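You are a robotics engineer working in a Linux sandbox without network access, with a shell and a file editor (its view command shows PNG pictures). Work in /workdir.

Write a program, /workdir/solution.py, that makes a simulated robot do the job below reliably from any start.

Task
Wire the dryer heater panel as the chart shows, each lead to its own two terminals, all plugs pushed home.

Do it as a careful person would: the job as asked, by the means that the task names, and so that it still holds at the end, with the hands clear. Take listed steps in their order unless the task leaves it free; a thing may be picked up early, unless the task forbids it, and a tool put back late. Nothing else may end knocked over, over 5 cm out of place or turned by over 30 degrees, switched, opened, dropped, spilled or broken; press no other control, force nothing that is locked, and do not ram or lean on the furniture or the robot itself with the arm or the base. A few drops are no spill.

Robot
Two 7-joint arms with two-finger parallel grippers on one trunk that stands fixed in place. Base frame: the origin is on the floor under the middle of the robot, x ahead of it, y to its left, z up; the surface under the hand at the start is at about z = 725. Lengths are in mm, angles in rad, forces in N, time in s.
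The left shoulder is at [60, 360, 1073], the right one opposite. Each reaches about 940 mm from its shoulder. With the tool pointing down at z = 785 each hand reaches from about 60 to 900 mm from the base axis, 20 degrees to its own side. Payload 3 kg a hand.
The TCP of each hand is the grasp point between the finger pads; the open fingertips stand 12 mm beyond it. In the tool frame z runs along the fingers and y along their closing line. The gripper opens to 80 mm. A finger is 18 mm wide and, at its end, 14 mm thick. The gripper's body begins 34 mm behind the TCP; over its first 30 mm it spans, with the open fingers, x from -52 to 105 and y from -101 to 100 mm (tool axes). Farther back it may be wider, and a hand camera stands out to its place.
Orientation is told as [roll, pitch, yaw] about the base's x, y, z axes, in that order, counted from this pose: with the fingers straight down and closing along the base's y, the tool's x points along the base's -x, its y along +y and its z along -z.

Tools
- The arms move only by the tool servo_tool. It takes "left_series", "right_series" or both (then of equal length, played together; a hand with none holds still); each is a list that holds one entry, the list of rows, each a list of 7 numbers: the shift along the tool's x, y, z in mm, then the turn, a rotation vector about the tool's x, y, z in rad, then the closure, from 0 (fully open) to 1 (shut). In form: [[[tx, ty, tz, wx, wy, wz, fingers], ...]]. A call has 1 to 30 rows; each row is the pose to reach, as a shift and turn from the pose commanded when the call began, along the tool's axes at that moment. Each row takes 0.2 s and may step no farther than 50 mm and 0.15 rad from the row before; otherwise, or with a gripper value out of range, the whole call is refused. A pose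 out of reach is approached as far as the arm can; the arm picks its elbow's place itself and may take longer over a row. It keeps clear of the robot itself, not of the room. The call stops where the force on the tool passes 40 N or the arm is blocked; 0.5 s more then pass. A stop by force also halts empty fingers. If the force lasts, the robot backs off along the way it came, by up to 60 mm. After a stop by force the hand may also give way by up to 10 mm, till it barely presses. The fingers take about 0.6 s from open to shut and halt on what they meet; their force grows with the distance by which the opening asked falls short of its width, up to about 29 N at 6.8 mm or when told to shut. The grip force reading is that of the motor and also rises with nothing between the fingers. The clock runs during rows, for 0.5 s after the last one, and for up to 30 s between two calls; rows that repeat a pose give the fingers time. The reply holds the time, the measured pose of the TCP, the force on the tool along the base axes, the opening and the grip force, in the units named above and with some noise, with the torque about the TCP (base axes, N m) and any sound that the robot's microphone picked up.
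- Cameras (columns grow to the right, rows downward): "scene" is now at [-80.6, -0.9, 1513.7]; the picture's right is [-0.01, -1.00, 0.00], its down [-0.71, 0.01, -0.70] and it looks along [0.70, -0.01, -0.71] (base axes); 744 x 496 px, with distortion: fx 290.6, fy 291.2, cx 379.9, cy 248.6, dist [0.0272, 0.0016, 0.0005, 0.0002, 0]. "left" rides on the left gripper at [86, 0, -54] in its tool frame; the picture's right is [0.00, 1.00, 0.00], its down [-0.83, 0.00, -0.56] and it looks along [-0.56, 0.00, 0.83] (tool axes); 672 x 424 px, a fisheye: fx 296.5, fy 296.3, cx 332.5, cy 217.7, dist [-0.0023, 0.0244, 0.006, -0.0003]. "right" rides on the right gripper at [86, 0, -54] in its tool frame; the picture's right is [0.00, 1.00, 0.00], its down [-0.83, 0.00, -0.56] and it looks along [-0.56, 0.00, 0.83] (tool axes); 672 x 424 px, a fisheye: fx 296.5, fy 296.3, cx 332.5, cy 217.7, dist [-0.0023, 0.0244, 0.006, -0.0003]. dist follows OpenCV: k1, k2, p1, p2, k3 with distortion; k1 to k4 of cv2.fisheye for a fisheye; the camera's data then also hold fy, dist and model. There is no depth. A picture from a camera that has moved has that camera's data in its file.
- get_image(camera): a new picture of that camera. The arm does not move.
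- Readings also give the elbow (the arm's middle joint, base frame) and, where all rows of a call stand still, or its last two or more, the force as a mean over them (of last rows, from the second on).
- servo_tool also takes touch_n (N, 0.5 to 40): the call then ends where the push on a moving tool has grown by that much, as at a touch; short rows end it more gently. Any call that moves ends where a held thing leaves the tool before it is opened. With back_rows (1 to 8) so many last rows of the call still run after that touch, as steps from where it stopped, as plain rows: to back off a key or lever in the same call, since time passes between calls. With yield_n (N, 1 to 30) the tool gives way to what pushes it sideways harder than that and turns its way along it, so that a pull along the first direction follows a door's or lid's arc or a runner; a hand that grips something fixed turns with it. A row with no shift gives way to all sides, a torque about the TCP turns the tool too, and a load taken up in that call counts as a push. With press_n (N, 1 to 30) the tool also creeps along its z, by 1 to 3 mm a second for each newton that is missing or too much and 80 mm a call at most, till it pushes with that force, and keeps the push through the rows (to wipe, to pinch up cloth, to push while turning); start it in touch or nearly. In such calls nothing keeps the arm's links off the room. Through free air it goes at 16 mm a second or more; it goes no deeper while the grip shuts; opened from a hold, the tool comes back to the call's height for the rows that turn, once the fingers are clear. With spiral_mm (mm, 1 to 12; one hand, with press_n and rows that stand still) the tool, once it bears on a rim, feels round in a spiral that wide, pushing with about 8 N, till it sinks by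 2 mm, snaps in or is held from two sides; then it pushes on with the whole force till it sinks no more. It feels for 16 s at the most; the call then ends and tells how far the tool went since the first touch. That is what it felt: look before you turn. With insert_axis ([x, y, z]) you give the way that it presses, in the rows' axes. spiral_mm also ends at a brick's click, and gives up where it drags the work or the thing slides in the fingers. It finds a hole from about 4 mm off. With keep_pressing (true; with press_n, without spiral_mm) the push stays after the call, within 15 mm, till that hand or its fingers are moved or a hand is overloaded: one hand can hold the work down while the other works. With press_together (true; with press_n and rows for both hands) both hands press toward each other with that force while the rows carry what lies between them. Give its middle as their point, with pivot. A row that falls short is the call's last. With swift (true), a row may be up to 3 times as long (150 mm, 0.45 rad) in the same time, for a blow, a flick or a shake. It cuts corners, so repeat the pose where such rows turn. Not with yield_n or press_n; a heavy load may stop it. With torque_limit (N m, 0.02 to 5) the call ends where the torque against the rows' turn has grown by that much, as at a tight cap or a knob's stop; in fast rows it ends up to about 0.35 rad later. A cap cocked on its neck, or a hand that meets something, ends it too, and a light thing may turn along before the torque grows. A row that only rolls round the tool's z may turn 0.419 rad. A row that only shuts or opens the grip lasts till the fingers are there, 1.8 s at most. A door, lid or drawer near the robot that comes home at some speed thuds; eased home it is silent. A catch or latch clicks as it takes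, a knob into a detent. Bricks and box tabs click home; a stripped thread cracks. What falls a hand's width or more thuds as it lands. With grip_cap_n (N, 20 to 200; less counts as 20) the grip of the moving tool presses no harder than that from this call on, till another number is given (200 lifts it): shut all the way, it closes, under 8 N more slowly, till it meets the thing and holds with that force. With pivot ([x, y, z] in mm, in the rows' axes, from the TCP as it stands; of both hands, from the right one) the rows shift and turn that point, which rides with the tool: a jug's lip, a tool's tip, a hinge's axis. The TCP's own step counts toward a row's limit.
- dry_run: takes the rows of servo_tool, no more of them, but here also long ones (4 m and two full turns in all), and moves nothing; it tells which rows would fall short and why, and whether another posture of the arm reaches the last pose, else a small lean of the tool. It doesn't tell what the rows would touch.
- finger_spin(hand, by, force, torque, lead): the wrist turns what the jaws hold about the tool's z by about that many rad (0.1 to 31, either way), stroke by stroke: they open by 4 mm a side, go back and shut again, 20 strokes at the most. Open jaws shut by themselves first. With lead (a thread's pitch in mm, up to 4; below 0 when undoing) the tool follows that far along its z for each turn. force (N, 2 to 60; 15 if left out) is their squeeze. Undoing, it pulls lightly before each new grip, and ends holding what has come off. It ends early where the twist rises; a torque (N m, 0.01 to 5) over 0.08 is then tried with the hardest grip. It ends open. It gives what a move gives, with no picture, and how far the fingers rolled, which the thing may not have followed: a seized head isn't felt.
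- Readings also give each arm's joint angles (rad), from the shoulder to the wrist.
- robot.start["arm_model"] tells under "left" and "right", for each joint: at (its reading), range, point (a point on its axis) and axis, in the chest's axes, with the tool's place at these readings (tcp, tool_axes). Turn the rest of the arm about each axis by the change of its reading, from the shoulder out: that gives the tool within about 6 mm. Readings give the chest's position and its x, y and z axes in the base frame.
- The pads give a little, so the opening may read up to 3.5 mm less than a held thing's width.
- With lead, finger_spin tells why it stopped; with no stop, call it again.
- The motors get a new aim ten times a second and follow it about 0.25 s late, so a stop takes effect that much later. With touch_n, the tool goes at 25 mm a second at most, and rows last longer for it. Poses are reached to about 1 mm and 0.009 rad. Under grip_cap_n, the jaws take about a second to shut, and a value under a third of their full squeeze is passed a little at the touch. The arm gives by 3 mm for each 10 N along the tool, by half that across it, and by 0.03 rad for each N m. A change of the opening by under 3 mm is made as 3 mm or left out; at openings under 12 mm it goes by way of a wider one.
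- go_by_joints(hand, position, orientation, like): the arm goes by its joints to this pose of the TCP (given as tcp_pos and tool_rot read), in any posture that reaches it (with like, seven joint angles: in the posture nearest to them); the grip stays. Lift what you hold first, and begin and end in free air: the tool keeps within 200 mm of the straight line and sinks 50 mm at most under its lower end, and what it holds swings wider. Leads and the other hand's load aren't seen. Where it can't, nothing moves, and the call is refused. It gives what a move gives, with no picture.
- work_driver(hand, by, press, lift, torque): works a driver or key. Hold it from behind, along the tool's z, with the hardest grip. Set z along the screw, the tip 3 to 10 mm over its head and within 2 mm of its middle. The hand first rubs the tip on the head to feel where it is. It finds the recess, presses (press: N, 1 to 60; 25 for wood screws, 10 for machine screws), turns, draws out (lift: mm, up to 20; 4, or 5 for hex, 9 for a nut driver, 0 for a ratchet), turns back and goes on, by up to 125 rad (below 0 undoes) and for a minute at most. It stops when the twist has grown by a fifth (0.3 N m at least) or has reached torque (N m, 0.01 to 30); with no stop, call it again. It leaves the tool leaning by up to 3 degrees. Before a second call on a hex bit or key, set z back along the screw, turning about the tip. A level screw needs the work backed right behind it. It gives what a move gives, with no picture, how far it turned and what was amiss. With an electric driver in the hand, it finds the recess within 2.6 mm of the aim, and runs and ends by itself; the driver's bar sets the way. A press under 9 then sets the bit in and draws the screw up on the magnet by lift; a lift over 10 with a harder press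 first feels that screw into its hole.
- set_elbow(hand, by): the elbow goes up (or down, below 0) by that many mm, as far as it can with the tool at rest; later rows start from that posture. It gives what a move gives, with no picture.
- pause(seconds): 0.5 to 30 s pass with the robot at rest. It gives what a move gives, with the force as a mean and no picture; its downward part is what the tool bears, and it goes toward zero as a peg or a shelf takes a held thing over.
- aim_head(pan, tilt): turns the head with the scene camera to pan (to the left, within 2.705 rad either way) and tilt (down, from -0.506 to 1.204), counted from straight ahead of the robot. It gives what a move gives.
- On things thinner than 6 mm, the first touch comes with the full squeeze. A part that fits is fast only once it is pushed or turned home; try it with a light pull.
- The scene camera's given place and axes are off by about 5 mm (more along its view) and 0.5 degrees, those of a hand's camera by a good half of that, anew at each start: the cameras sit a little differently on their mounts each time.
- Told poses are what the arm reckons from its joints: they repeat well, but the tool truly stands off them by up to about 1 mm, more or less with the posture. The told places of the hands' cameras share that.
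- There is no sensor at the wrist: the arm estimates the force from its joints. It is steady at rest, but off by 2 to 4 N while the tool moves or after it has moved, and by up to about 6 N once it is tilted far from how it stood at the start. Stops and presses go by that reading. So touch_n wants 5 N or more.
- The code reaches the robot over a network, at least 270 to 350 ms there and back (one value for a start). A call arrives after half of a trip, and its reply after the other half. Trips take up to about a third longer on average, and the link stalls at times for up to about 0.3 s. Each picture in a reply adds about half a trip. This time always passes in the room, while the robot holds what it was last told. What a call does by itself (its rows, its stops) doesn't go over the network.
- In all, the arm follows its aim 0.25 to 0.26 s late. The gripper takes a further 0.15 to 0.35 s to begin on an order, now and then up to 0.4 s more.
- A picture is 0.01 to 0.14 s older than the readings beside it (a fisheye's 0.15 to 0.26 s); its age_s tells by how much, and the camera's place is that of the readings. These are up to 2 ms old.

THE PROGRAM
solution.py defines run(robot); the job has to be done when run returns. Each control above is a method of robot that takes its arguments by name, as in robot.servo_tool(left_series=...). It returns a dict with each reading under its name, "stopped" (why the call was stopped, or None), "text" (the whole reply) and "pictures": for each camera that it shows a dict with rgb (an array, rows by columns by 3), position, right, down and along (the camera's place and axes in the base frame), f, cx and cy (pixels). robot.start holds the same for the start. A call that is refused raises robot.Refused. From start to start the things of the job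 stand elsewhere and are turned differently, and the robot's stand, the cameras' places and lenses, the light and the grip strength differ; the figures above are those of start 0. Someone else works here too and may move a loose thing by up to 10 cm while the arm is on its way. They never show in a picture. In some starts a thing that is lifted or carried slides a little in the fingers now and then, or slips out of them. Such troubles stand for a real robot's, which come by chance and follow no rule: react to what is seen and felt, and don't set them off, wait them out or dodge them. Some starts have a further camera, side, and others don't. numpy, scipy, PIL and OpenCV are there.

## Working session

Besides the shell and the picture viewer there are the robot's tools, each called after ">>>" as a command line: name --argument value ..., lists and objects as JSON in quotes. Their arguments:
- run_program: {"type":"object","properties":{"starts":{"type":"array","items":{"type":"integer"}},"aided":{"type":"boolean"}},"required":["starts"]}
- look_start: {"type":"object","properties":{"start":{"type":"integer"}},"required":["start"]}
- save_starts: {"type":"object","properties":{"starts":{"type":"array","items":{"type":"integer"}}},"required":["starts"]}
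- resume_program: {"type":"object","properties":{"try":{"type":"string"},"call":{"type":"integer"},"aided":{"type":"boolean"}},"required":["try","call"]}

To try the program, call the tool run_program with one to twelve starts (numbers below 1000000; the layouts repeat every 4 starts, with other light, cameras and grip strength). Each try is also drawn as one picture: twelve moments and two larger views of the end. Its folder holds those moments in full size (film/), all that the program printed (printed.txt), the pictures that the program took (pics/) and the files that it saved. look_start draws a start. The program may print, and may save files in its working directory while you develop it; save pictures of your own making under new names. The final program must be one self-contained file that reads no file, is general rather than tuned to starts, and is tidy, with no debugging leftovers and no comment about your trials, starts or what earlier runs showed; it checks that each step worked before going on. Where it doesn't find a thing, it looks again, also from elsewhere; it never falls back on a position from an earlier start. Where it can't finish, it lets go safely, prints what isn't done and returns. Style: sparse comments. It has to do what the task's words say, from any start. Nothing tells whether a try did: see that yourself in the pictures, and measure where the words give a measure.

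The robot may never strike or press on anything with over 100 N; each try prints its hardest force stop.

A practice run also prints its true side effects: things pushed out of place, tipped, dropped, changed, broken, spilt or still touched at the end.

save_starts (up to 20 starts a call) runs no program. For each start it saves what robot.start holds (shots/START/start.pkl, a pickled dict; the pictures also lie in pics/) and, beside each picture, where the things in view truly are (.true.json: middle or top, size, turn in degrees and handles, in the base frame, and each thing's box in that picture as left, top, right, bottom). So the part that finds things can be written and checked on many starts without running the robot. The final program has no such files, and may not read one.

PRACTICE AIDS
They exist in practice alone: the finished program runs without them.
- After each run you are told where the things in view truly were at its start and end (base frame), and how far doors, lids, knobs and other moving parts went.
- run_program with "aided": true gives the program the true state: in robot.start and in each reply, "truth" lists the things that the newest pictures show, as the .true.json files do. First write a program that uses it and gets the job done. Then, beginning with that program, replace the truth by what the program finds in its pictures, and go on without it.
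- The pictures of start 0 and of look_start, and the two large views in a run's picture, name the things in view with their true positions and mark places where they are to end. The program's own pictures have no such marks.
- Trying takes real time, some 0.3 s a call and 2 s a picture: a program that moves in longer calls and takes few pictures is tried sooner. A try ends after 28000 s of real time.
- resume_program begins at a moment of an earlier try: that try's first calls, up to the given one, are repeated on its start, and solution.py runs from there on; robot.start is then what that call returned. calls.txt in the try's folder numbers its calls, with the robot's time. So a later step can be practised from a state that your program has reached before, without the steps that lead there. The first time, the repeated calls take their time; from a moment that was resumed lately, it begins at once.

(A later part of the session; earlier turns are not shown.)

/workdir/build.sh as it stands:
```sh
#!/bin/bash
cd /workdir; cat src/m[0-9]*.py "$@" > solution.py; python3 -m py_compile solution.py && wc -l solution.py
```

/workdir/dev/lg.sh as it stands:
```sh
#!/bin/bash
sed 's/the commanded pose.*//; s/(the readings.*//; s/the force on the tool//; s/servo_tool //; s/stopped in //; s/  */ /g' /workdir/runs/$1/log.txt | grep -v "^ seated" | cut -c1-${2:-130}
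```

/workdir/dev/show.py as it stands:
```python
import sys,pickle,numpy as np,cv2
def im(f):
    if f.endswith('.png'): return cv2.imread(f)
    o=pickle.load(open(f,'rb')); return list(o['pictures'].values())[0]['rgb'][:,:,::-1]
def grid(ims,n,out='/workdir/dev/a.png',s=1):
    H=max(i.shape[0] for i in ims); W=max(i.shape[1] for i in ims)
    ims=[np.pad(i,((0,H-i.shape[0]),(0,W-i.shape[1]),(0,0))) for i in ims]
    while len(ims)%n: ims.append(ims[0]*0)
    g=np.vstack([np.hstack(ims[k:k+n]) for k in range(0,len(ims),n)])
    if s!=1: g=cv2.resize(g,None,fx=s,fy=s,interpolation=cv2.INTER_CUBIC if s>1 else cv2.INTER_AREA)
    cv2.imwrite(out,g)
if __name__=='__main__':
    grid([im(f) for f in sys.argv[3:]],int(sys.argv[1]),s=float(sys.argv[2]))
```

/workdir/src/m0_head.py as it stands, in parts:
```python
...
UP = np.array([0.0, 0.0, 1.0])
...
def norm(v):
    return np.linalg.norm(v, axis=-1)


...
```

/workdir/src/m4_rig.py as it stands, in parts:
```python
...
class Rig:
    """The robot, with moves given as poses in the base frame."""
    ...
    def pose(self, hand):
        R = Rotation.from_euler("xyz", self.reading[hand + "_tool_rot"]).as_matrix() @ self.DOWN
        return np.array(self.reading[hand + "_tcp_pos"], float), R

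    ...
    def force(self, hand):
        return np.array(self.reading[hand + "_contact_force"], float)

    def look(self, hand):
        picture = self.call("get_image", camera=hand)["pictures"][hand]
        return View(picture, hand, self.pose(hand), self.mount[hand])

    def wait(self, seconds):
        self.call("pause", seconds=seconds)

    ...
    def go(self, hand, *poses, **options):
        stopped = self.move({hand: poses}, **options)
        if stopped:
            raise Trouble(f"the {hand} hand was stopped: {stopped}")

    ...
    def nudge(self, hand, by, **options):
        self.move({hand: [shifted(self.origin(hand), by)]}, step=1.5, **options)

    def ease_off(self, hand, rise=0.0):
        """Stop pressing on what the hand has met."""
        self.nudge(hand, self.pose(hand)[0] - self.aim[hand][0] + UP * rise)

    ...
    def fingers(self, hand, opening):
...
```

```bash
cd /workdir; cat src/m3a_panel.py src/m3b_leads.py src/m3c_plug.py src/m3d_chart.py; cat src/dbg.py dev/x4.py
```

```text
# -------------------------------------------------------------------- panel

PLATE_Z, BLOCK_Z = 737.0, 761.5
TERMINALS = np.array([[x, y, 0] for x in (-50, 50) for y in (169, 131, 19, -19, -131, -169)], float)
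PALE = (2, 3, 8, 9)


def level_grid(origin, yaw, half, pitch):
    """Points of a level patch: rows run along the heading, columns to its left."""
    a, b = (np.arange(-round(h / pitch), round(h / pitch) + 1) * pitch for h in half)
    return origin + a[:, None, None] * heading(yaw) + b[None, :, None] * heading(yaw + 90)


def peak(score):
    """Row and column of the highest score, between pixels."""
    at = np.array(np.unravel_index(np.argmax(score), score.shape))
    fine = at.astype(float)
    for axis, step in enumerate(np.eye(2, dtype=int)):
        if 0 < at[axis] < score.shape[axis] - 1:
            low, mid, high = (score[tuple(at + k * step)] for k in (-1, 0, 1))
            fine[axis] += 0.5 * (high - low) / (2 * mid - low - high + 1e-12)
    return fine


class Panel:
    def __init__(self, centre, yaw):
        self.centre, self.yaw = np.asarray(centre, float), yaw
        self.R = turn(UP * np.radians(yaw))
        self.sockets = self.centre + TERMINALS @ self.R.T

    def distance(self, points, inset=0):
        """Distance from the base plate, seen from above."""
        local = (np.asarray(points) - self.centre) @ self.R
        return norm(np.maximum(np.abs(local[..., :2] + [10, 0]) - [100, 220] + inset, 0))


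def find_panel(views):
    """Rough place of the panel, from its pattern of dark and pale blocks."""
    best, pitch = (0, None), 3.0
    middles = (TERMINALS[::2, :2] + TERMINALS[1::2, :2]) / 2 - [9, 0]
    for yaw in np.arange(-40, 41, 2.0):
        grid = level_grid(np.array([740, 0, BLOCK_Z]), yaw, (280, 480), pitch)
        contrast = []
        for view in views:
            shade = np.log(view.sample(grid).mean(-1).astype(np.float32) + 25)
            step = cv2.blur(shade, (21, 9)) - cv2.blur(shade, (41, 25))
            contrast.append(np.where(view.sees(grid), step, np.nan))
        seen = np.isfinite(contrast).sum(0)
        contrast = np.nansum(contrast, 0) / np.maximum(seen, 1)
        score = sum(np.tanh(ndimage.shift(contrast, -m / pitch, order=1) * (2 if 2 * i in PALE else -1.2))
                    for i, m in enumerate(middles))
        if score.max() > best[0]:
            best = score.max(), Panel(grid[np.unravel_index(score.argmax(), score.shape)], yaw)
    return best[1]


def hole_scores(view, grid, pitch, pale):
    """How much each point of the grid looks like the middle of a terminal's hole."""
    reach = round(6.5 / pitch)
    r = np.hypot(*np.mgrid[-reach:reach + 1, -reach:reach + 1]) * pitch
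    shape = np.clip(r - 2.4, 0, 1) if pale else np.exp(-(r - 3.6) ** 2 / 1.2) - 0.35 * (r < 2.8)
    patch = np.pad(view.sample(grid).mean(-1).astype(np.float32), reach, "edge")
    return cv2.matchTemplate(patch, shape.astype(np.float32), cv2.TM_CCOEFF_NORMED)


def match_terminals(view, rough):
    """The panel's place to a millimetre or two, from its pattern of holes."""
    pitch, best = 0.7, (0, None)
    grid = level_grid(rough.centre, rough.yaw, (130, 230), pitch)
    maps = [ndimage.maximum_filter(hole_scores(view, grid, pitch, pale) * view.sees(grid), 4) for pale in (0, 1)]
    middle, reach = np.array(grid.shape[:2]) // 2, 48
    for yaw in np.arange(-9, 9.1, 0.5):
        spots = np.round(middle + (TERMINALS @ turn(UP * np.radians(yaw)).T)[:, :2] / pitch).astype(int)
        score = sum(maps[i in PALE][r - reach:r + reach + 1, c - reach:c + reach + 1] ** 2
                    for i, (r, c) in enumerate(spots))
        if score.max() > best[0]:
            at = np.round(middle + peak(cv2.blur(score, (3, 3))) - reach).astype(int)
            best = score.max(), Panel(grid[tuple(at)], rough.yaw + yaw)
    return best[1] if best[0] > 3.2 else None


def sight_holes(view, panel, reach):
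    """(terminal, pixel) of each hole that the view shows well, within `reach` of where it is expected."""
    pitch, scores = 0.25, {}
    for i, socket in enumerate(panel.sockets):
        sight = view.p - socket
        if view.sees(socket) and sight[2] > 0.4 * norm(sight) and norm(sight) ** 2 / sight[2] < 520:
            grid = level_grid(socket, 0, (reach + 7,) * 2, pitch)
            scores[i] = hole_scores(view, grid, pitch, i in PALE)[28:-28, 28:-28]
    if not scores:
        return []
    common = peak(sum(cv2.blur(ndimage.maximum_filter(s, 15), (7, 7)) ** 2 for s in scores.values()))
    found, cells = [], np.moveaxis(np.indices((round(2 * reach / pitch) + 1,) * 2), 0, -1)
    for i, score in scores.items():
        score = np.where(norm(cells - common) * pitch < 4.5, score, 0)
        at = peak(score)
        if score.max() > 0.6 and norm(at - common) * pitch < 4:
            found.append((i, view.project(panel.sockets[i] + np.r_[at * pitch - reach, 0])))
    return found


def calibrate(views, panel):
    """Fit the panel's place and the true mounts of both cameras to the holes seen."""
    prior = np.tile([1 / 3, 1 / 3, 1 / 7, 150, 150, 150], 2)
    x = np.r_[panel.centre, panel.yaw, np.zeros(12 + 3 * len(views))]

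    def apply(x):
        mounts = dict(zip(HANDS, x[4:16].reshape(2, 6)))
        for view in views:
            view.remount(mounts[view.hand])
        return Panel(x[:3], x[3]), mounts

    def errors(x):
        sockets, slack = apply(x)[0].sockets, x[16:].reshape(-1, 3)
        misses = [(view.project(sockets[i] + s) - pixel) / 0.4
                  for view, holes, s in zip(views, sightings, slack) for i, pixel in holes]
        return np.r_[np.ravel(misses), x[4:16] * prior, x[16:] / 0.4, (x[2] - BLOCK_Z) / 3]

    for reach in (20, 3):
        sightings = [sight_holes(view, apply(x)[0], reach) for view in views]
        if any(sum(len(s) for v, s in zip(views, sightings) if v.hand == h) < 12 for h in HANDS):
            raise Trouble("too few terminals seen")
        x = optimize.least_squares(errors, x, loss="soft_l1", f_scale=2.0, x_scale="jac").x
    calibrate.info = (x, errors(x), sightings)
    return apply(x)


def panel_shift(views, panel, near):
    """How far the terminals around a point stand from where the views expect them."""
    holes = [(view, panel.sockets[i], pixel) for view in views for i, pixel in sight_holes(view, panel, 6)
             if norm(panel.sockets[i] - near) < 120]

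    def errors(shift):
        misses = [(view.project(socket + shift) - pixel) / (0.5 + norm(socket - near) / 100)
                  for view, socket, pixel in holes]
        return np.r_[np.ravel(misses), shift / 1.2]

    return optimize.least_squares(errors, np.zeros(3), loss="soft_l1", f_scale=2.0).x


# -------------------------------------------------------------------- leads

HUES = {"red": (-14, 9), "orange": (9, 30), "yellow": (30, 62), "blue": (-155, -108), "purple": (-108, -55)}
COLOURS = (*HUES, "white")
CORD = 230.0


def colour_strength(ratio, colour, palest=0.7):
    """How strongly a picture, divided by the colour of its ground, shows this colour."""
    r, g, b = np.moveaxis(ratio, -1, 0)
    high, low = ratio.max(-1), ratio.min(-1)
    if colour == "white":
        return np.maximum(low - 1, 0) * (low > 0.72 * high)
    hue = np.degrees(np.arctan2(np.sqrt(3) * (g - b), 2 * r - g - b))
    return (high - low) * ((hue > HUES[colour][0]) & (hue <= HUES[colour][1]) & (low < palest * high))


def colour_mask(ratio, colour):
    strength = colour_strength(ratio, colour)
    return strength > np.maximum(0.4, 0.45 * ndimage.maximum_filter(strength, 7))


class Lead:
    """A lead as it lies: its middle line, from end to end, and its width along it."""

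    STEP = 3.0

    def __init__(self, points):
        near = cKDTree(points).sparse_distance_matrix(cKDTree(points), 14, output_type="coo_matrix").tocsr()
        end = np.argmax(csgraph.dijkstra(near, indices=0))
        bins = (csgraph.dijkstra(near, indices=end) / self.STEP).astype(int)
        count = np.bincount(bins)
        filled, steps = np.flatnonzero(count), np.arange(len(count))
        self.line = np.column_stack([np.interp(steps, filled, np.bincount(bins, c)[filled] / count[filled])
                                     for c in points.T])
        self.width, self.points, self.bins = count / self.STEP, points, bins
        self.length = len(count) * self.STEP

    def holds(self):
        """Places to take it by: (point, yaw toward the far end, distance from the near plug)."""
        found, last = [], len(self.line) - 1
        for order in (np.arange(last + 1), np.arange(last, -1, -1)):
            bulk = np.convolve(self.width[order[:14]], np.ones(8) / 8, "valid")
            first = int(np.argmax(bulk))
            if not 8 < bulk[first] < 18:
                continue
            body = self.points[np.isin(self.bins, order[first:first + 8])].mean(0)
            whole = self.points[np.isin(self.bins, order[first:first + 14])]
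            along = np.linalg.svd(whole - whole.mean(0), full_matrices=False)[2][0]
            found.append((body, bearing(along * np.sign(along @ (whole.mean(0) - body))), 0.0))
            for i in range(first + 16, min(first + 32, last - 3), 2):
                if 1 < self.width[order[i - 3:i + 4]].min():
                    along = self.line[order[i + 3]] - self.line[order[i - 3]]
                    found.append((self.line[order[i]], bearing(along), (i - first - 4) * self.STEP))
        return found


class TableTop:
    """A view laid flat on the table, a millimetre to the pixel."""

    def __init__(self, view, panel, middle, half):
        self.grid = level_grid(np.r_[middle[:2], TABLE_Z + 3], 0, half, 1.0)
        flat = view.sample(self.grid)
        rough = cv2.medianBlur(flat[::2, ::2].copy(), 25)
        ground = cv2.resize(rough, flat.shape[1::-1]).astype(np.float32) + 2
        self.ratio = (flat + np.float32(2)) / ground
        self.seen = view.sees(self.grid)
        rays = (self.grid - view.p) / (view.p[2] - TABLE_Z - 3)
        self.bare = np.all([panel.distance(view.p + rays * (view.p[2] - z), inset) > 0
                            for z, inset in ((TABLE_Z, 0), (PLATE_Z, -1), (BLOCK_Z, [5, 27]))], 0)

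    def lead(self, colour, shortest=110):
        mask = colour_mask(self.ratio, colour) & self.seen & (self.bare | (colour != "white"))
        _, labels, stats, _ = cv2.connectedComponentsWithStats(mask.astype(np.uint8))
        mask &= (stats[:, cv2.CC_STAT_AREA] > (60 if colour == "white" else 14))[labels]
        points = self.grid[mask][:, :2]
        if not 100 < len(points) < 15000:
            return None
        pairs = cKDTree(points).query_pairs(13.9, output_type="ndarray")
        links = sparse.coo_matrix((np.ones(len(pairs)), pairs.T), (len(points),) * 2)
        groups = csgraph.connected_components(links, directed=False)[1]
        leads = [Lead(points[groups == g]) for g in np.flatnonzero(np.bincount(groups) > 250)]
        leads = [lead for lead in leads if shortest < lead.length < 380
                 and np.percentile(lead.width, 35) < 8 and lead.holds()]
        return max(leads, key=lambda lead: lead.length, default=None)

    def clutter(self, lead):
        """Points on the table that are taken by something else than this lead."""
        taken = np.any([colour_mask(self.ratio, c) for c in COLOURS], 0) & self.seen & self.bare
        points = self.grid[cv2.blur(taken.astype(np.float32), (3, 3)) > 0.6][:, :2]
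        own = np.r_[lead.points, *(a + np.outer([3, 6, 9], unit(a - b)) for a, b in lead.line[[[0, 8], [-1, -9]]])]
        return np.insert(points[cKDTree(own).query(points)[0] > 3.5], 2, TABLE_Z + 3, 1)


# -------------------------------------------------------------------- plugs

PIN, NOSE = 9.0, 21.0
PROFILE = ([-21, -12.01, -12, 12, 21, 40], [2.3, 2.3, 5.8, 5.8, 2.4, 1.6])


class Silhouette:
    """How much each point near a guess looks, in one view, like the middle of a plug with this axis."""

    def __init__(self, view, guess, axis, half, pitch):
        self.eye, self.guess, self.pitch = view.p, guess, pitch
        self.sight = unit(guess - view.p)
        across = unit(np.cross(axis, self.sight))
        self.axes = np.c_[np.cross(self.sight, across), across]
        rows, columns = np.arange(-24, 28, pitch), np.arange(-13, 13.01, pitch)
        heights = np.arange(-21, 40, 0.5)[:, None]
        depth = (rows - heights * (axis @ self.axes[:, 0])) / max(abs(axis @ self.sight), 0.1)
        spread = np.interp(heights, *PROFILE) ** 2 - depth ** 2
        pin, body = (np.sqrt(np.maximum(spread[part], 0)).max(0)[:, None] for part in (slice(18), slice(18, None)))
        pin, body = (np.clip((r - np.abs(columns)) / pitch + 0.5, 0, 1) * (r > 0) for r in (pin, body))
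        shape = cv2.blur(np.float32(np.maximum(0.6 * pin, body)), (3, 3))

        self.margin = round(half / pitch)
        a, b = (v[0] + pitch * np.arange(-self.margin, len(v) + self.margin) for v in (rows, columns))
        patch = view.sample(guess + np.stack(np.meshgrid(a, b, indexing="ij"), -1) @ self.axes.T)
        skip = round(1.6 / pitch)
        ground = cv2.resize(cv2.medianBlur(patch[::skip, ::skip].copy(), 25), patch.shape[1::-1])
        ratio = (patch + np.float32(6)) / (ground + np.float32(6))
        shade = np.log(ratio).mean(-1)
        contrast = np.hypot(norm(np.log(ratio) - shade[..., None]), 0.6 * shade)
        self.scores = np.max([cv2.matchTemplate(np.tanh(gain * contrast), shape, cv2.TM_CCOEFF_NORMED)
                              for gain in (2.0, 5.0)], 0)
        self.tint = ratio[np.hypot(a[:, None] * 0.6, b) < 4].mean(0)

    def score(self, points):
        rays = points - self.eye
        onto = self.eye - self.guess + rays * (norm(self.guess - self.eye) / (rays @ self.sight))[:, None]
        return ndimage.map_coordinates(self.scores, (onto @ self.axes).T / self.pitch + self.margin, order=2)


class Hanging:
    """The plug that hangs near a guess: its middle, its axis toward the cord, and its colour."""

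    def __init__(self, views, guess):
        self.views = views
        tilts = [np.radians([a, b]) for a in (-25, 0, 25) for b in (-25, 0, 25)]
        _, self.middle, tilt = max((self.fit(guess, tilt, 55, 1.0, 55, 37) for tilt in tilts), key=price)
        for step in np.radians([12, 12, 8, 5, 3, 2]):
            tilts = tilt + step * np.array([[0, 0], [1, 0], [-1, 0], [0, 1], [0, -1]])
            _, self.middle, tilt = max((self.fit(self.middle, tilt, 10, 0.4, 4, 17) for tilt in tilts), key=price)
        self.middle = self.fit(self.middle, tilt, 10, 0.4, 2, 21)[1]
        self.axis = turn(np.r_[tilt, 0]) @ UP

    def fit(self, guess, tilt, half, pitch, reach, count):
        outlines = [Silhouette(view, guess, turn(np.r_[tilt, 0]) @ UP, half, pitch) for view in self.views]
        steps = np.linspace(-reach, reach, count)
        points = guess + np.stack(np.meshgrid(steps, steps, steps), -1).reshape(-1, 3)
        scores = np.array([outline.score(points) for outline in outlines])
        best = scores.mean(0).argmax()
        self.found = scores[:, best].mean() > 0.55 and (scores.max(1) - scores[:, best]).mean() < 0.1
        self.scores = scores[:, best]
        self.colour = colour_of([outline.tint for outline in outlines])
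        return scores[:, best].mean() - 0.05 * tilt @ tilt, points[best], tilt


def drift(before, after, point):
    """How far a plug at this point has moved on the level, between two views from one place above it."""
    plug, around = before.sample(level_grid(point, 0, (10, 18), 0.5)), after.sample(level_grid(point, 0, (20, 58), 0.5))
    score = cv2.matchTemplate(around, plug, cv2.TM_CCOEFF_NORMED)
    return np.r_[peak(score) * 0.5 - [10, 40], 0] * (score.max() > 0.4)


def finger_offset(view):
    """How far to the left of the TCP the camera sees the middle between the shut fingers."""
    across, along = np.meshgrid(np.arange(-34, 34.01, 0.2), np.arange(-22, 13, 0.5))
    face = view.pose[0] + np.stack([np.full_like(along, 9), across, along], -1) @ view.pose[1].T
    shade = cv2.GaussianBlur(np.log(view.sample(face).mean(-1).astype(np.float32) + 15), (0, 0), 1.5)
    edges = np.abs(np.gradient(shade, axis=1))
    edges = np.tanh(edges / edges.mean() / 2)
    return (peak(cv2.matchTemplate(edges, edges[:, -51:49:-1].copy(), cv2.TM_CCOEFF_NORMED))[1] - 50) * 0.1


def colour_of(tints):
    """The colour that all views agree on, or None."""
    named = {max(COLOURS, key=lambda c: colour_strength(tint, c)) if np.ptp(tint) > 0.4 * tint.max() else None
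             for tint in tints}
    return named.pop() if len(named) == 1 else None


def seated(views, panel, terminal, colour):
    """Whether a plug of this colour stands in the terminal and hides its hole."""
    socket, holes, bodies = panel.sockets[terminal], [], []
    for view in views:
        table = view.sample(level_grid(panel.centre + panel.R @ [-150, 0, -36], panel.yaw, (20, 200), 4))
        ground = np.median(table.reshape(-1, 3), 0) + 2
        across = np.outer([-2, 0, 2], unit(np.cross(UP, socket - view.p)))
        body = view.sample(socket + np.arange(2, 20, 2)[:, None, None] * UP + across) + 2.0
        bodies.append(np.median(colour_strength(body / ground, colour)))
        scores = hole_scores(view, level_grid(socket, 0, (8.5, 8.5), 0.25), 0.25, terminal in PALE)
        holes.append(scores[28:-28, 28:-28].max())
    seated.info = holes, bodies
    return max(bodies) > 0.25 and max(holes) < 0.72


# -------------------------------------------------------------------- chart

def drawn_line(ratio, colour):
    """Middles of the two discs that the longest thin line of this colour joins, or None."""
    mask = np.uint8(colour_strength(ratio, colour, 0.8) > 0.15)
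    swatches = cv2.morphologyEx(mask, cv2.MORPH_OPEN, np.ones((12, 12)))
    mask[cv2.dilate(swatches, np.ones((9, 9))) > 0] = 0
    found = cv2.HoughLinesP(mask, 1, np.pi / 180, 30, minLineLength=40, maxLineGap=16)
    if found is None:
        return None
    ends = max(found.reshape(-1, 2, 2).astype(float), key=lambda e: norm(e[1] - e[0]))
    points, along = np.argwhere(mask)[:, ::-1], unit(ends[1] - ends[0])
    local = (points - ends.mean(0)) @ np.c_[along, [-along[1], along[0]]]
    points = points[(np.abs(local[:, 1]) < 8) & (np.abs(local[:, 0]) < norm(ends[1] - ends[0]) / 2 + 25)]
    middle = points.mean(0)
    along = np.linalg.svd(points - middle, full_matrices=False)[2][0]
    return middle + np.outer(np.percentile((points - middle) @ along, [1, 99]) + [-14, 14], along)


def number_ends(ends):
    """The terminal at each end of the diagram's lines; None unless one reading clearly fits best."""
    pattern, fits = -TERMINALS[:, 1::-1] * [1, 1.13], {}
    flat, (a, b) = pattern @ [1, 1j], ends[[np.argmin(ends[:, 0]), np.argmax(ends[:, 0])]] @ [1, 1j]
    for i, j in itertools.permutations(range(12), 2):
        factor = (b - a) / (flat[j] - flat[i])
        if 0.6 < abs(factor) < 1.4 and abs(np.angle(factor)) < 0.4:
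            drawn = (a + factor * (flat - flat[i])).view(float).reshape(12, 2)
            terminals = optimize.linear_sum_assignment(norm(ends[:, None] - drawn) ** 2)[1]
            warp = cv2.findHomography(pattern[terminals], ends)[0]
            if warp is not None:
                exact = cv2.perspectiveTransform(pattern[None, terminals], warp)[0]
                fit = norm(exact - ends).max() + norm(drawn[terminals] - ends).max() / 10
                fits[tuple(terminals.tolist())] = min(fit, fits.get(tuple(terminals.tolist()), fit))
    ranked = sorted(fits, key=fits.get)
    number_ends.info = [fits[r] for r in ranked[:2]]
    clear = ranked and fits[ranked[0]] < 6 and all(fits[other] > fits[ranked[0]] + 2 for other in ranked[1:])
    return list(ranked[0]) if clear else None


def read_chart(view, middle):
    """The two terminals of each colour, from the chart's diagram of the panel; None if unclear.

    The white line has no hue, so white gets the two terminals that are left.
    """
    rows, columns = np.arange(230, -230, -1)[:, None, None], np.arange(380, -380, -1)[None, :, None]
    flat = view.sample(middle + rows * np.array([0.5, 0, 0.866]) + columns * heading(90))
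    paper = ndimage.grey_closing(cv2.blur(flat, (3, 3)), (25, 25, 1)) + np.float32(1)
    white = ndimage.minimum_filter(paper.min(-1), 35)
    ratio = np.where((white > 0.55 * np.percentile(white, 97))[..., None], flat / paper, 1)
    lines = [drawn_line(ratio, colour) for colour in HUES]
    terminals = all(line is not None for line in lines) and number_ends(np.concatenate(lines))
    if not terminals:
        return None
    terminals += set(range(12)).difference(terminals)
    return {colour: tuple(sorted(terminals[2 * k:2 * k + 2])) for k, colour in enumerate(COLOURS)}



# ---- development only
import pickle as _pk, time as _time, os as _os
np.set_printoptions(precision=1, suppress=True, linewidth=200)
_call = Rig.call
def _logged(self, name, **k):
    self.n = getattr(self, 'n', 0) + 1
    o = _call(self, name, **k)
    self.reply = o
    extra = [l for l in o['text'].split('\n') if l.strip() and not any(l.startswith(s) for s in ('t:', 'left_', 'right_', 'chest', 'head ', 'left joints', 'right joints', 'stops so far'))]
    if 'heard: snap' in extra: extra=[e for e in extra if 'snap' not in e and 'as much as was asked' not in e]
    extra=[e for e in extra if 'as much as was asked' not in e or k.get('touch_n') in (14,18)]
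    if name != 'get_image' and extra:
        print('   [%d %s t=%s] %s' % (self.n, name, o.get('t'), [e[:150].replace('the force on the tool changed by as much as was asked; the commanded pose now lies on the row', 'TOUCH').split("'s line")[0] for e in extra]))
    if name == 'get_image':
        self.truth = o.get('truth')
    return o
Rig.call = _logged
_look = Rig.look
def _saved(self, hand, tag=''):
    v = _look(self, hand)
    pic = dict(self.reply['pictures'][hand])
    pic['rgb'] = cv2.imencode('.png', pic['rgb'])[1]
    import sys
    who = tag or sys._getframe(1).f_code.co_name
    v.n = self.n
    _pk.dump(dict(pic=pic, hand=hand, pose=v.pose, mount=self.mount[hand], truth=self.truth, gap=self.gap(hand), other=self.pose(OTHER[hand]), other_gap=self.gap(OTHER[hand]), note=getattr(self, 'note', None)), open('v%04d_%s_%s.pkl' % (self.n, hand, who), 'wb'))
    return v
Rig.look = _saved

_MODEL = {'left': {'at': [0.15882, 0.20525, 0.11414, 1.98165, -0.02845, 0.95644, 0.28658], 'range': [[-2.86234, 2.86234], [-1.72788, 1.72788], [-2.86234, 2.86234], [0.10472, 3.03687], [-2.86234, 2.86234], [-0.57596, 3.12414], [-3.64774, 2.07694]], 'point': [[60.0, 360.0, 0.0], [60.0, 360.0, 0.0], [123.6, 349.8, 309.4], [201.4, 327.8, 292.7], [548.5, 227.8, 138.6], [548.5, 227.8, 138.6], [632.9, 202.9, 31.5]], 'axis': [[0.0, 0.0, -1.0], [0.1582, 0.9874, 0.0], [-0.2013, 0.0323, -0.979], [0.2672, 0.9634, -0.0232], [-0.7835, 0.2312, 0.5767], [0.2831, 0.9591, 0.0], [0.0004, -0.0002, 1.0]], 'slides': [False, False, False, False, False, False, False], 'tcp': [632.8, 203.0, -68.5], 'tool_axes': [[-1.0, 0.0005, 0.0004], [0.0005, 1.0, 0.0002], [-0.0004, 0.0002, -1.0]]}, 'right': {'at': [0.2248, -0.05096, 0.07924, 2.36841, 0.00576, 0.82449, 0.30037], 'range': [[-2.86234, 2.86234], [-1.72788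, 1.72788], [-2.86234, 2.86234], [0.10472, 3.03687], [-2.86234, 2.86234], [-0.57596, 3.12414], [-3.64774, 2.07694]], 'point': [[60.0, -360.0, 0.0], [60.0, -360.0, 0.0], [44.3, -363.6, 315.6], [122.9, -338.9, 319.8], [445.5, -238.6, 119.5], [445.5, -238.6, 119.5], [529.5, -212.6, 12.5]], 'axis': [[0.0, 0.0, 1.0], [-0.2229, 0.9748, 0.0], [-0.0497, -0.0114, 0.9987], [-0.2992, 0.9542, -0.004], [0.7011, 0.217, -0.6793], [-0.2955, 0.9553, 0.0002], [-0.0004, 0.0, -1.0]], 'slides': [False, False, False, False, False, False, False], 'tcp': [529.5, -212.6, -87.5], 'tool_axes': [[-1.0, 0.0003, 0.0004], [0.0003, 1.0, 0.0], [-0.0004, 0.0, -1.0]]}}
_init = Rig.__init__
def _resumed(self, robot):
    if 'arm_model' not in robot.start:
        robot.start['arm_model'] = _MODEL
    _init(self, robot)
    self.opening = {h: (0 if self.gap(h) < 14 else min(80, self.gap(h))) for h in HANDS}
Rig.__init__ = _resumed
# logging against the truth; the truth steers nothing
def _wrap(cls,name,before=None,after=None):
    f=getattr(cls,name)
    def g(self,*a,**k):
        if before: before(self,*a,**k)
        r=f(self,*a,**k)
        if after: after(self,r,*a,**k)
        return r
    setattr(cls,name,g)
def _plugs(rig,colour): return [t for t in (rig.truth or []) if t['name']==colour+' plug']
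def _held(job,hand,tag):
    rig=job.rig; rig.look(hand,tag); p,R=rig.pose(hand); T=_plugs(rig,rig.note)
    if T:
        t=min(T,key=lambda t:norm(t['centre']-p)); m=R.T@(t['centre']-p); d=m-SEAT
        print('  ',tag,hand,'ahead %.1f left %.1f down %.1f'%(-.9*d[0]+.44*d[2],d[1],.44*d[0]+.9*d[2]),'tilt',t.get('tilt'),'gap',rig.gap(hand))
def _start(job,colour):
    job.rig.note=colour; print('=====',colour,job.rig.n,job.rig.reading['t'])
_wrap(Job,'connect',_start)
def _located(job,r,hand):
    T=_plugs(job.rig,job.rig.note); t=min(T,key=lambda t:t['centre'][2]) if T else None
    if r is None: print('NOHANG',job.rig.n,t and (t['centre'],t['tilt'])); return
    print('   hang',job.rig.n,hand,r.middle-job.stage(),'err',t and r.middle-t['centre'],'tilt',t and t.get('tilt'),np.degrees(r.axis[:2]).round(),np.round(r.scores*100),r.colour)
_wrap(Job,'locate',None,_located)
_wrap(Job,'reach_for',None,lambda j,r,h,p,pi,ro:print('   pushed %.1f pitch %.1f roll %.0f'%(r,pi,ro)))
_wrap(Job,'take',None,lambda j,r,h,c:_held(j,h,'taken'))
def _sighted(j,r,h,t,y):
    _held(j,h,'hover'); j.np=0; j.shift=(r-j.panel.sockets[t])@np.c_[heading(y),heading(y+90),UP]; j.pl=[]
_wrap(Job,'sight',None,_sighted)
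_mv=Rig.move
def _move(self,paths,step=30.,**o):
    r=_mv(self,paths,step,**o); self.zs=getattr(self,'zs',[])[-3:]+[self.pose(next(iter(paths)))[0][2]]; return r
Rig.move=_move
def _probed(j,r,h,level):
    j.pl.append('%.1f/%.1f'%tuple(z-level[0][2] for z in j.rig.zs[-2:]))
    if len(j.pl) in (6,14): print('   probes',*j.pl); _held(j,h,'probing')
_wrap(Job,'probe',None,_probed)
def _pb(j,h,l,y,k): j.n0=j.rig.n
def _pa(j,r,h,l,y,k):
    j.pl.append('P%d%s'%(j.rig.n-j.n0,'+' if r else '-'))
    if not r: print('   press failed',j.rig.n,*j.pl); _held(j,h,'pressed')
_wrap(Job,'press',_pb,_pa)
_wrap(Job,'push_in',None,lambda j,r,h,t,y:print('   in' if len(j.pl)<6 else 'SLOW in',j.rig.n,'T%d'%(t+1),h,y,'shift',j.shift,'end %.1f'%(j.rig.pose(h)[0][2]-holding(j.panel.sockets[t],y)[0][2]),len(j.pl),*j.pl[-4:]))
_wrap(Job,'drag_clear',None,lambda j,r,h,p,i,c:print('   dragged',p[0],i,r[0]))
_wrap(Job,'lift',None,lambda j,r,c:[print('   lifted',j.rig.n,h,j.rig.pose(h)[0],j.rig.gap(h),j.hang[h]) for h in j.hang])
_wrap(Job,'study_chart',None,lambda j,r:print('  ',j.panel.centre,j.wiring,j.rig.n))
_se=seated; _S=[]
def seated(views,panel,t,c):
    r=_se(views,panel,t,c); _S.append('%d:%.0f/%.0f%s'%(t+1,100*max(seated.info[0]),100*max(seated.info[1]),'' if r else ' OUT')); return r
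def _insp(j,r):
    print('OUT' if 'OUT' in str(_S) else '   seated',' '.join(_S)); _S.clear()
_wrap(Job,'inspect',None,_insp)
def _attempt(self,step,*a):
    import traceback
    try: step(*a); return True
    except self.troubles as e:
        print('Setback',self.rig.n,getattr(self.rig,'note',''),'<'.join(f.name for f in traceback.extract_tb(e.__traceback__)[::-1] if f.name not in('g','_attempt','advance')),str(e)[:130])
        for h in HANDS: self.rig.look(h,'setback')
        self.nset=getattr(self,'nset',0)+1
        if self.nset>=10: raise RuntimeError('too many')
        return False
Job.attempt=_attempt
_run=run
def run(robot):
    import traceback,builtins,io
    log=open('log.txt','w'); real=builtins.print; keep=[]
    def quiet(*a,**k):
        s=io.StringIO(); real(*a,file=s); log.write(s.getvalue()); log.flush(); keep.append(s.getvalue().rstrip())
    globals()['print']=quiet
    try: _run(robot)
    except Exception as e:
        quiet('EXC',' < '.join('%s:%d'%(f.name,f.lineno) for f in traceback.extract_tb(e.__traceback__)[::-1] if f.name!='g'),repr(e)[:300])
    real('\n'.join(l[:160] for l in keep if not l.startswith(('   ','====')))[-700:])
```

```bash
cd /workdir; for s in 101 103 104 106; do echo "#### $s"; dev/lg.sh 039_start$s 150 | grep -E "=====| in [0-9]|SLOW|40 N|passed" ; done; ls runs/039_start106 | head -20
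```

```text
#### 101
===== purple 30 66.1
 in 116 T9 right 70.0 shift [-0.1 -0.6 0.2] end -9.0 2 0.7/-4.5 P5+
 in 135 T8 left -90.0 shift [ 0.4 0.2 -0.5] end -8.0 2 0.5/-2.2 P4+
===== blue 154 319.3
 in 225 T10 right 80.0 shift [-0.1 -0.7 0.1] end -8.2 2 -0.2/-3.3 P5+
 in 240 T5 left -40.0 shift [0.6 1.1 0.2] end -6.8 2 -1.0/-7.3 P1+
===== white 259 537.8
 in 334 T7 left -90.0 shift [-0.4 0.2 0. ] end -12.0 2 -3.2/-6.8 P4+
 in 356 T1 right 10.0 shift [ 0.3 -0.1 0.1] end -7.7 2 2.5/-2.4 P5+
===== red 375 774.4
 in 451 T2 right 30.0 shift [0.2 0.1 0.1] end -9.0 2 0.4/-3.6 P5+
 in 479 T3 left 0.0 shift [0.3 0.9 0.5] end -6.4 4 1.4/0.8 1.2/1.2 2.8/-2.0 P5+
===== orange 498 1022.3
 in 574 T11 right 110.0 shift [ 0.7 -0.8 -0.2] end -7.9 3 2.2/2.2 0.5/-2.4 P4+
 in 606 T4 left 30.0 shift [0.2 0.7 1. ] end -8.2 4 0.3/0.3 0.4/0.3 -1.7/-4.7 P4+
===== yellow 625 1274.1
 in 692 T12 right 90.0 shift [ 0.1 -0.7 0.2] end -10.3 2 0.0/-4.2 P5+
 in 712 T6 left 30.0 shift [0.9 0.3 0.2] end -8.7 2 0.6/-3.8 P5+
#### 103
===== purple 30 66.7
 in 102 T9 right 70.0 shift [ 0.2 -0.5 0.5] end -10.1 2 -1.2/-4.3 P5+
 in 133 T8 left -90.0 shift [-0.5 1.4 -0.4] end -9.4 2 0.7/-1.4 P15+
===== blue 152 310.3
SLOW in 274 T10 right 80.0 shift [ 0.5 -0. 0.6] end -8.1 9 1.9/1.9 1.7/1.7 1.6/-0.4 P10+
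 in 294 T5 left -40.0 shift [0.8 2.7 0.1] end -7.8 2 -0.6/-3.3 P5+
===== white 313 620.5
 in 389 T7 left -90.0 shift [-0.5 0.9 -0.5] end -11.1 2 -1.8/-4.9 P4+
 in 411 T1 right 10.0 shift [-0.7 -0.1 0.3] end -6.6 2 1.7/-1.9 P5+
===== red 430 857.4
 in 508 T2 right 30.0 shift [-0.6 -0.2 0.2] end -7.7 2 0.3/-3.4 P8+
 in 526 T3 left 0.0 shift [ 1.3 1.5 -0. ] end -6.3 2 -0.1/-6.2 P1+
===== orange 545 1092.9
 in 624 T11 right 110.0 shift [ 1.1 -0.8 0.7] end -8.3 2 1.3/-3.0 P13+
 in 645 T4 left 30.0 shift [0.5 0.1 0.4] end -11.6 2 -4.6/-7.1 P4+
===== yellow 664 1328.3
 in 734 T12 right 90.0 shift [ 0.6 -1. 0.6] end -7.2 2 0.4/-2.7 P4+
 in 767 T6 left 30.0 shift [ 0.4 -0.4 0.7] end -9.4 4 -0.4/-0.4 -0.4/-0.4 -2.4/-5.5 P4+
#### 104
===== purple 30 65.5
 in 117 T9 right 70.0 shift [ 0.2 -0.1 0.1] end -8.6 2 0.1/-3.5 P5+
 in 145 T8 left -90.0 shift [-0.4 -0.1 -0.1] end -7.9 3 0.6/1.0 -0.4/-3.2 P4+
===== blue 164 329.0
 in 238 T10 right 80.0 shift [ 0. -0.5 0.3] end -6.6 3 2.7/2.7 1.6/-1.6 P4+
 in 256 T5 left -40.0 shift [0.2 1. 0. ] end -7.0 2 -1.2/-7.1 P1+
===== white 275 552.0
 in 355 T7 left -90.0 shift [-0.3 -0.2 -0.4] end -9.3 3 0.3/0.3 -0.9/-4.4 P4+
 in 375 T1 right 10.0 shift [-0.8 0.5 0. ] end -8.8 2 0.9/-1.1 P6+
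===== red 394 790.1
 in 468 T2 right 30.0 shift [-0.6 0.4 0. ] end -7.4 2 -0.8/-9.0 P1+
 in 489 T3 left 0.0 shift [-0.1 0.3 -0.1] end -8.6 2 -0.9/-3.8 P4+
===== orange 508 1019.0
 in 578 T11 right 110.0 shift [ 0.5 -1.1 0.1] end -8.0 2 -0.4/-3.5 P4+
 in 599 T4 left 30.0 shift [0.1 0.1 0.2] end -7.6 2 1.2/-2.7 P4+
===== yellow 618 1234.0
 in 687 T12 right 90.0 shift [ 0.5 -1.2 0.1] end -7.9 2 0.1/-2.7 P4+
 in 708 T6 left 30.0 shift [ 0.1 -0.2 0.2] end -8.0 2 0.3/-2.9 P4+
#### 106
===== purple 30 65.2
 [103 t=217.1] ['row 3 (right hand): passed its limit at 40 N 
 in 106 T9 right 70.0 shift [-0. -0.9 -0. ] end -8.2 2 1.6/-0.4 P5+
 in 127 T8 left -90.0 shift [ 0.1 0.1 -0.5] end -10.4 2 -1.4/-6.6 P4+
===== blue 146 296.1
 in 220 T10 right 80.0 shift [-0. -0.9 0.2] end -9.5 2 -0.0/-3.7 P5+
 in 239 T5 left -40.0 shift [-0. 0.6 -0. ] end -8.2 2 0.1/-3.0 P5+
===== white 258 516.7
 in 330 T7 left -90.0 shift [-0.4 0.3 -0.1] end -8.5 2 -0.2/-3.8 P4+
 in 352 T1 right 10.0 shift [-0.4 -0.4 -0.2] end -7.8 2 1.7/-3.3 P5+
===== red 371 743.7
 in 446 T2 right 30.0 shift [-0.4 -0.3 -0.1] end -7.6 2 0.5/-2.4 P5+
 in 462 T3 left 0.0 shift [-0.5 0.1 0.1] end -6.3 2 -0.5/-6.6 P1+
===== orange 481 971.4
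 in 552 T11 right 110.0 shift [ 0. -1.3 0.1] end -8.2 2 -0.0/-3.6 P4+
 in 576 T4 left 30.0 shift [-0.3 0. 0.1] end -7.8 2 1.1/-3.2 P10+
===== yellow 595 1196.1
 in 668 T12 right 90.0 shift [ 0.3 -1.4 0. ] end -7.6 2 1.7/-2.3 P7+
 in 690 T6 left 30.0 shift [ 0.3 -0.2 -0.2] end -9.3 2 -1.5/-4.9 P5+
calls.txt
film
film.png
log.txt
pics
printed.txt
solution.py
v0004_left_spot_panel.pkl
v0007_right_spot_panel.pkl
v0010_left_survey.pkl
v0012_left_survey.pkl
v0014_left_survey.pkl
v0016_left_survey.pkl
v0019_right_survey.pkl
v0021_right_survey.pkl
v0023_right_survey.pkl
v0026_left_study_chart.pkl
v0028_left_study_chart.pkl
v0033_left_find_lead.pkl
v0037_right_find_lead.pkl
```

```bash
cd /workdir; sed -n '95,108p;452,465p' runs/039_start106/calls.txt | cut -c1-260; grep -n "\[10[0-6] \|\[45[5-9] \|\[46[0-3] " runs/039_start106/log.txt | cut -c1-300; cat runs/039_start106/printed.txt | tail -20; ls runs/039_start106 | grep -v pkl
```

```text
95 203.6 s get_image
96 204.8 s servo_tool
97 205.8 s servo_tool
98 208.4 s servo_tool
99 211.2 s servo_tool
100 212.6 s servo_tool
101 214.0 s servo_tool
102 215.5 s servo_tool
103 217.1 s servo_tool
104 219.1 s servo_tool
105 221.1 s servo_tool
106 222.6 s servo_tool
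107 226.3 s servo_tool
108 230.6 s servo_tool
452 918.1 s get_image
453 919.8 s servo_tool
454 920.1 s get_image
455 920.6 s get_image
456 921.8 s servo_tool
457 922.9 s servo_tool
458 926.5 s servo_tool
459 929.7 s servo_tool
460 931.8 s servo_tool
461 933.8 s servo_tool
462 936.0 s servo_tool
463 939.9 s servo_tool
464 944.1 s servo_tool
465 946.3 s go_by_joints
8:   [103 servo_tool t=217.1] ['stopped in row 3 (right hand): the force on the tool passed its limit at 40 N (the readings are from after the stop); the commanded pose is now the me']
All leads are plugged in as the chart shows.
calls.txt
film
film.png
log.txt
pics
printed.txt
solution.py
```

```bash
cd /workdir; cat dev/x8.py; echo ------; cat dev/x9.py; cat dev/env2.py
```

```text
def run(robot):
    rig=Rig(robot); h='right'; rig.opening[h]=18
    print(rig.pose(h)[0],rig.force(h),rig.gap(h))
    for o in (12,6,0):
        rig.opening[h]=o; print(rig.play({h:[rig.origin(h)]}), rig.pose(h)[0],rig.force(h),rig.gap(h))
------
def run(robot):
    job=Job(robot); rig=job.rig; rig.note='blue'; h='left'; job.pl=[]
    p,R=rig.pose(h); yaw=bearing(R[:,2])
    for a in (OFF,):
        level=(p+heading(yaw)*a,R); rig.go(h,shifted((p,R),UP*8),step=5)
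        r=job.probe(h,level); print(a,r,job.pl)
        print(job.press(h,level,yaw,0),job.pl,rig.force(h)); _held(job,h,'end'); print(_plugs(rig,'blue'))
OFF=1.0
import sys,glob,pickle,os,time
sys.path.insert(0,'/workdir/dev')
for _f in sorted(glob.glob('/workdir/src/m[0-9]*.py')): exec(compile(open(_f).read(),_f,'exec'))
from show import grid
np.set_printoptions(precision=2,suppress=True,linewidth=200)
ST=pickle.load(open('/workdir/shots/0/start.pkl','rb'))
ARM={h:Arm(ST,h) for h in HANDS}
def load(f,mount=None):
    d=pickle.load(open(f,'rb')); pic=dict(d['pic']); pic['rgb']=cv2.imdecode(pic['rgb'],1)
    v=View(pic,d['hand'],d['pose'],d['mount'] if mount is None else mount); v.d=d; v.f=f; return v
def startviews(i):
    s=pickle.load(open(f'/workdir/shots/{i}/start.pkl','rb'))
    return [View(s['pictures'][h],h,(np.array(s[h+'_tcp_pos']),Rotation.from_euler('xyz',s[h+'_tool_rot']).as_matrix()@Rig.DOWN)) for h in HANDS]
def bgr(v): return np.ascontiguousarray((v.rgb if hasattr(v,'rgb') else v)[:,:,::-1])
```

```bash
cd /workdir; cat > dev/x9.py <<'EOF'
def run(robot):
    rig=Rig(robot); h='left'
    def show(tag):
        rig.look(h); T=[t for t in rig.truth if t['name']=='red plug']; p=rig.pose(h)[0]
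        t=min(T,key=lambda t:norm(t['centre']-p))
        print(tag,p,rig.force(h),rig.sounds,t['centre'],t.get('tilt'))
    show('start')
    rig.aim[h]=rig.pose(h)
    for i in range(6):
        rig.nudge(h,-UP*(1.5+(i==0)*2)); show(i)
        if rig.force(h)[2]>26: break
    rig.ease_off(h); show('ease'); rig.fingers(h,22); show('open')
    p,R=rig.pose(h); rig.go(h,(p-R[:,2]*45,R),step=12); show('back'); rig.wait(3); show('later')
EOF
./build.sh src/dbg.py dev/x9.py
```

```text
1448 solution.py
```

>>> resume_program --try "runs/039_start106" --call 459 --aided true

```text
start 106: the program ran to its end; ended at 953 s after 21 calls; force stops 1, the hardest at 40 N; side effects: none; picture: runs/040_start106/film.png
truly, at the start (base frame, mm): red lead middle [756.0, -323.0, 729.0]; red plug middle [631.0, -273.0, 730.0], turned 160.0 degrees; red plug middle [883.0, -367.0, 730.0], turned 164.0 degrees; orange lead middle [797.0, 425.0, 728.0]; orange plug middle [662.0, 429.0, 730.0], turned -175.0 degrees; orange plug middle [932.0, 421.0, 730.0], turned 171.0 degrees; yellow lead middle [703.0, 267.0, 728.0]; yellow plug middle [570.0, 246.0, 730.0], turned -165.0 degrees; yellow plug middle [836.0, 288.0, 730.0], turned -178.0 degrees; blue lead middle [772.0, 308.0, 728.0]; blue plug middle [638.0, 325.0, 730.0], turned -180.0 degrees; blue plug middle [906.0, 292.0, 730.0], turned 167.0 degrees; purple lead middle [679.0, -211.0, 728.0]; purple plug middle [548.0, -180.0, 730.0], turned 173.0 degrees; purple plug middle [811.0, -241.0, 730.0], turned 160.0 degrees; white lead middle [773.0, -304.0, 728.0]
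truly, at the end (base frame, mm): red lead middle [701.0, 86.0, 792.0]; red plug middle [690.0, 161.0, 772.0], turned 24.0 degrees; red plug middle [690.0, 49.0, 772.0], turned 153.0 degrees; orange lead middle [797.0, 425.0, 728.0]; orange plug middle [662.0, 429.0, 730.0], turned -175.0 degrees; orange plug middle [932.0, 421.0, 730.0], turned 171.0 degrees; yellow lead middle [703.0, 267.0, 728.0]; yellow plug middle [570.0, 246.0, 730.0], turned -165.0 degrees; yellow plug middle [836.0, 288.0, 730.0], turned -179.0 degrees; blue lead middle [742.0, -38.0, 827.0]; blue plug middle [690.0, -101.0, 772.0], turned -47.0 degrees; blue plug middle [790.0, 11.0, 772.0], turned -99.0 degrees; purple lead middle [789.0, 99.0, 841.0]; purple plug middle [790.0, 49.0, 772.0], turned 76.0 degrees; purple plug middle [790.0, 162.0, 773.0], turned 61.0 degrees; white lead middle [748.0, 177.0, 832.0]
start [685.5  49.  784.7] [ 0.   0.2 -6.4] [] [690.0, 49.0, 774.0] 0
0 [685.6  49.  785.1] [-4.2  2.2 -0.8] [] [690.0, 49.0, 774.0] 0
1 [685.5  48.9 785.1] [-5.2  3.1  2.6] [] [690.0, 49.0, 774.0] 0
2 [685.6  48.9 785.1] [-5.7  3.5  4.7] [] [690.0, 49.0, 774.0] 0
3 [685.6  48.9 784.4] [-5.6  4.2  7. ] [] [690.0, 49.0, 773.0] 0
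4 [685.4  48.8 783.5] [-4.7  4.8  8.1] [] [690.0, 49.0, 772.0] 0
5 [685.4  48.8 783.5] [-5.8  5.7 11.1] [] [690.0, 49.0, 772.0] 0
ease [685.5  48.8 783.5] [-0.1  1.2 -5.4] [] [690.0, 49.0, 772.0] 1
open [685.6  48.8 783.7] [0.1 1.4 0.3] [] [690.0, 49.0, 772.0] 1
back [666.7  48.4 827.3] [-0.7  0.9 -0.1] [] [690.0, 49.0, 772.0] 1
later [666.8  48.3 827.2] [-0.7  0.9 -0.1] [] [690.0, 49.0, 772.0] 1
```

```bash
cd /workdir; cat > dev/x9.py <<'EOF'
def run(robot):
    rig=Rig(robot); h='right'
    print(robot.start['text'])
EOF
./build.sh src/dbg.py dev/x9.py; dev/lg.sh 039_start106 200 | head -12; grep -c snap runs/039_start106/log.txt
```

```text
1438 solution.py
 [739.3 29.7 762.1] {'red': (1, 2), 'orange': (3, 10), 'yellow': (5, 11), 'blue': (4, 9), 'purple': (7, 8), 'white': (0, 6)} 30
===== purple 30 65.2
 lifted 44 right [ 549.2 -181.5 739.7] 10.8 (58, 234.0)
 hang 55 left [ 3.1 3.1 -5.3] err None tilt None [-3. 7.] [96. 95. 91.] purple
 pushed -2.2 pitch -1.2 roll 12
 hang 78 right [-5.4 7.3 0.2] err None tilt None [-1. -7.] [88. 80. 91.] purple
 pushed -0.2 pitch -1.1 roll 10
 [103 t=217.1] ['row 3 (right hand): passed its limit at 40 N 
 in 106 T9 right 70.0 shift [-0. -0.9 -0. ] end -8.2 2 1.6/-0.4 P5+
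 in 127 T8 left -90.0 shift [ 0.1 0.1 -0.5] end -10.4 2 -1.4/-6.6 P4+
===== blue 146 296.1
 lifted 156 left [639.4 324.4 738.9] 10.8 (58, 234.0)
0
```

>>> resume_program --try "runs/039_start106" --call 102

```text
start 106: the program ran to its end; ended at 216 s after 0 calls; force stops 0; side effects: heater purple lead a is still touched; heater purple lead b is still touched; heater purple lead is still touched; picture: runs/041_start106/film.png
truly, at the start (base frame, mm): red lead middle [756.0, -323.0, 729.0]; red plug middle [631.0, -273.0, 730.0], turned 160.0 degrees; red plug middle [883.0, -367.0, 730.0], turned 164.0 degrees; orange lead middle [797.0, 425.0, 728.0]; orange plug middle [662.0, 429.0, 730.0], turned -175.0 degrees; orange plug middle [932.0, 421.0, 730.0], turned 171.0 degrees; yellow lead middle [703.0, 267.0, 728.0]; yellow plug middle [570.0, 246.0, 730.0], turned -165.0 degrees; yellow plug middle [836.0, 288.0, 730.0], turned -178.0 degrees; blue lead middle [772.0, 308.0, 728.0]; blue plug middle [638.0, 325.0, 730.0], turned -180.0 degrees; blue plug middle [906.0, 292.0, 730.0], turned 167.0 degrees; purple lead middle [679.0, -211.0, 728.0]; purple plug middle [548.0, -180.0, 730.0], turned 173.0 degrees; purple plug middle [811.0, -241.0, 730.0], turned 160.0 degrees; white lead middle [773.0, -304.0, 728.0]
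truly, at the end (base frame, mm): red lead middle [756.0, -323.0, 729.0]; red plug middle [631.0, -273.0, 730.0], turned 160.0 degrees; red plug middle [883.0, -367.0, 730.0], turned 164.0 degrees; orange lead middle [797.0, 425.0, 728.0]; orange plug middle [662.0, 429.0, 730.0], turned -175.0 degrees; orange plug middle [932.0, 421.0, 730.0], turned 171.0 degrees; yellow lead middle [703.0, 267.0, 728.0]; yellow plug middle [570.0, 246.0, 730.0], turned -165.0 degrees; yellow plug middle [836.0, 288.0, 730.0], turned -178.0 degrees; blue lead middle [772.0, 308.0, 728.0]; blue plug middle [638.0, 325.0, 730.0], turned -180.0 degrees; blue plug middle [906.0, 292.0, 730.0], turned 167.0 degrees; purple lead middle [788.0, 101.0, 873.0]; purple plug middle [790.0, 49.0, 777.0], turned 76.0 degrees; purple plug middle [755.0, 176.0, 872.0], turned 84.0 degrees; white lead middle [773.0, -304.0, 728.0]
t: 215.5
left_tcp_pos: [754.5, 177.3, 881.3]
left_tool_rot: [0.002, -0.407, -1.393]
left_contact_force: [-0.8, 0.7, -0.4]
left_wrist_torque: [-0.44, -0.06, 0.04]
left_finger_gap: 10.8
left_gripper_force: 44.7
left_joint angles: [-0.644, 1.108, 1.08, 1.599, -0.726, 0.826, -0.869]
left_elbow: [344.1, 481.9, 1179.1]
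right_tcp_pos: [788.9, 45.1, 787.7]
right_tool_rot: [0.0, -0.414, 1.224]
right_contact_force: [-5.4, -3.3, 9.7]
right_wrist_torque: [0.33, 0.33, 0.15]
right_finger_gap: 11.1
right_gripper_force: 45.1
right_joint angles: [0.288, 1.255, 0.333, 0.939, -0.005, 0.691, -0.869]
right_elbow: [364.0, -242.1, 1097.0]
right joints allow a turn about the tool's z of: [3.142, -2.967]
chest position: [-0.4, -0.0, 1073.2]
chest axes: [[1.0, 0.0, 0.0005], [0.0, 1.0, 0.0], [-0.0005, 0.0, 1.0]]
```

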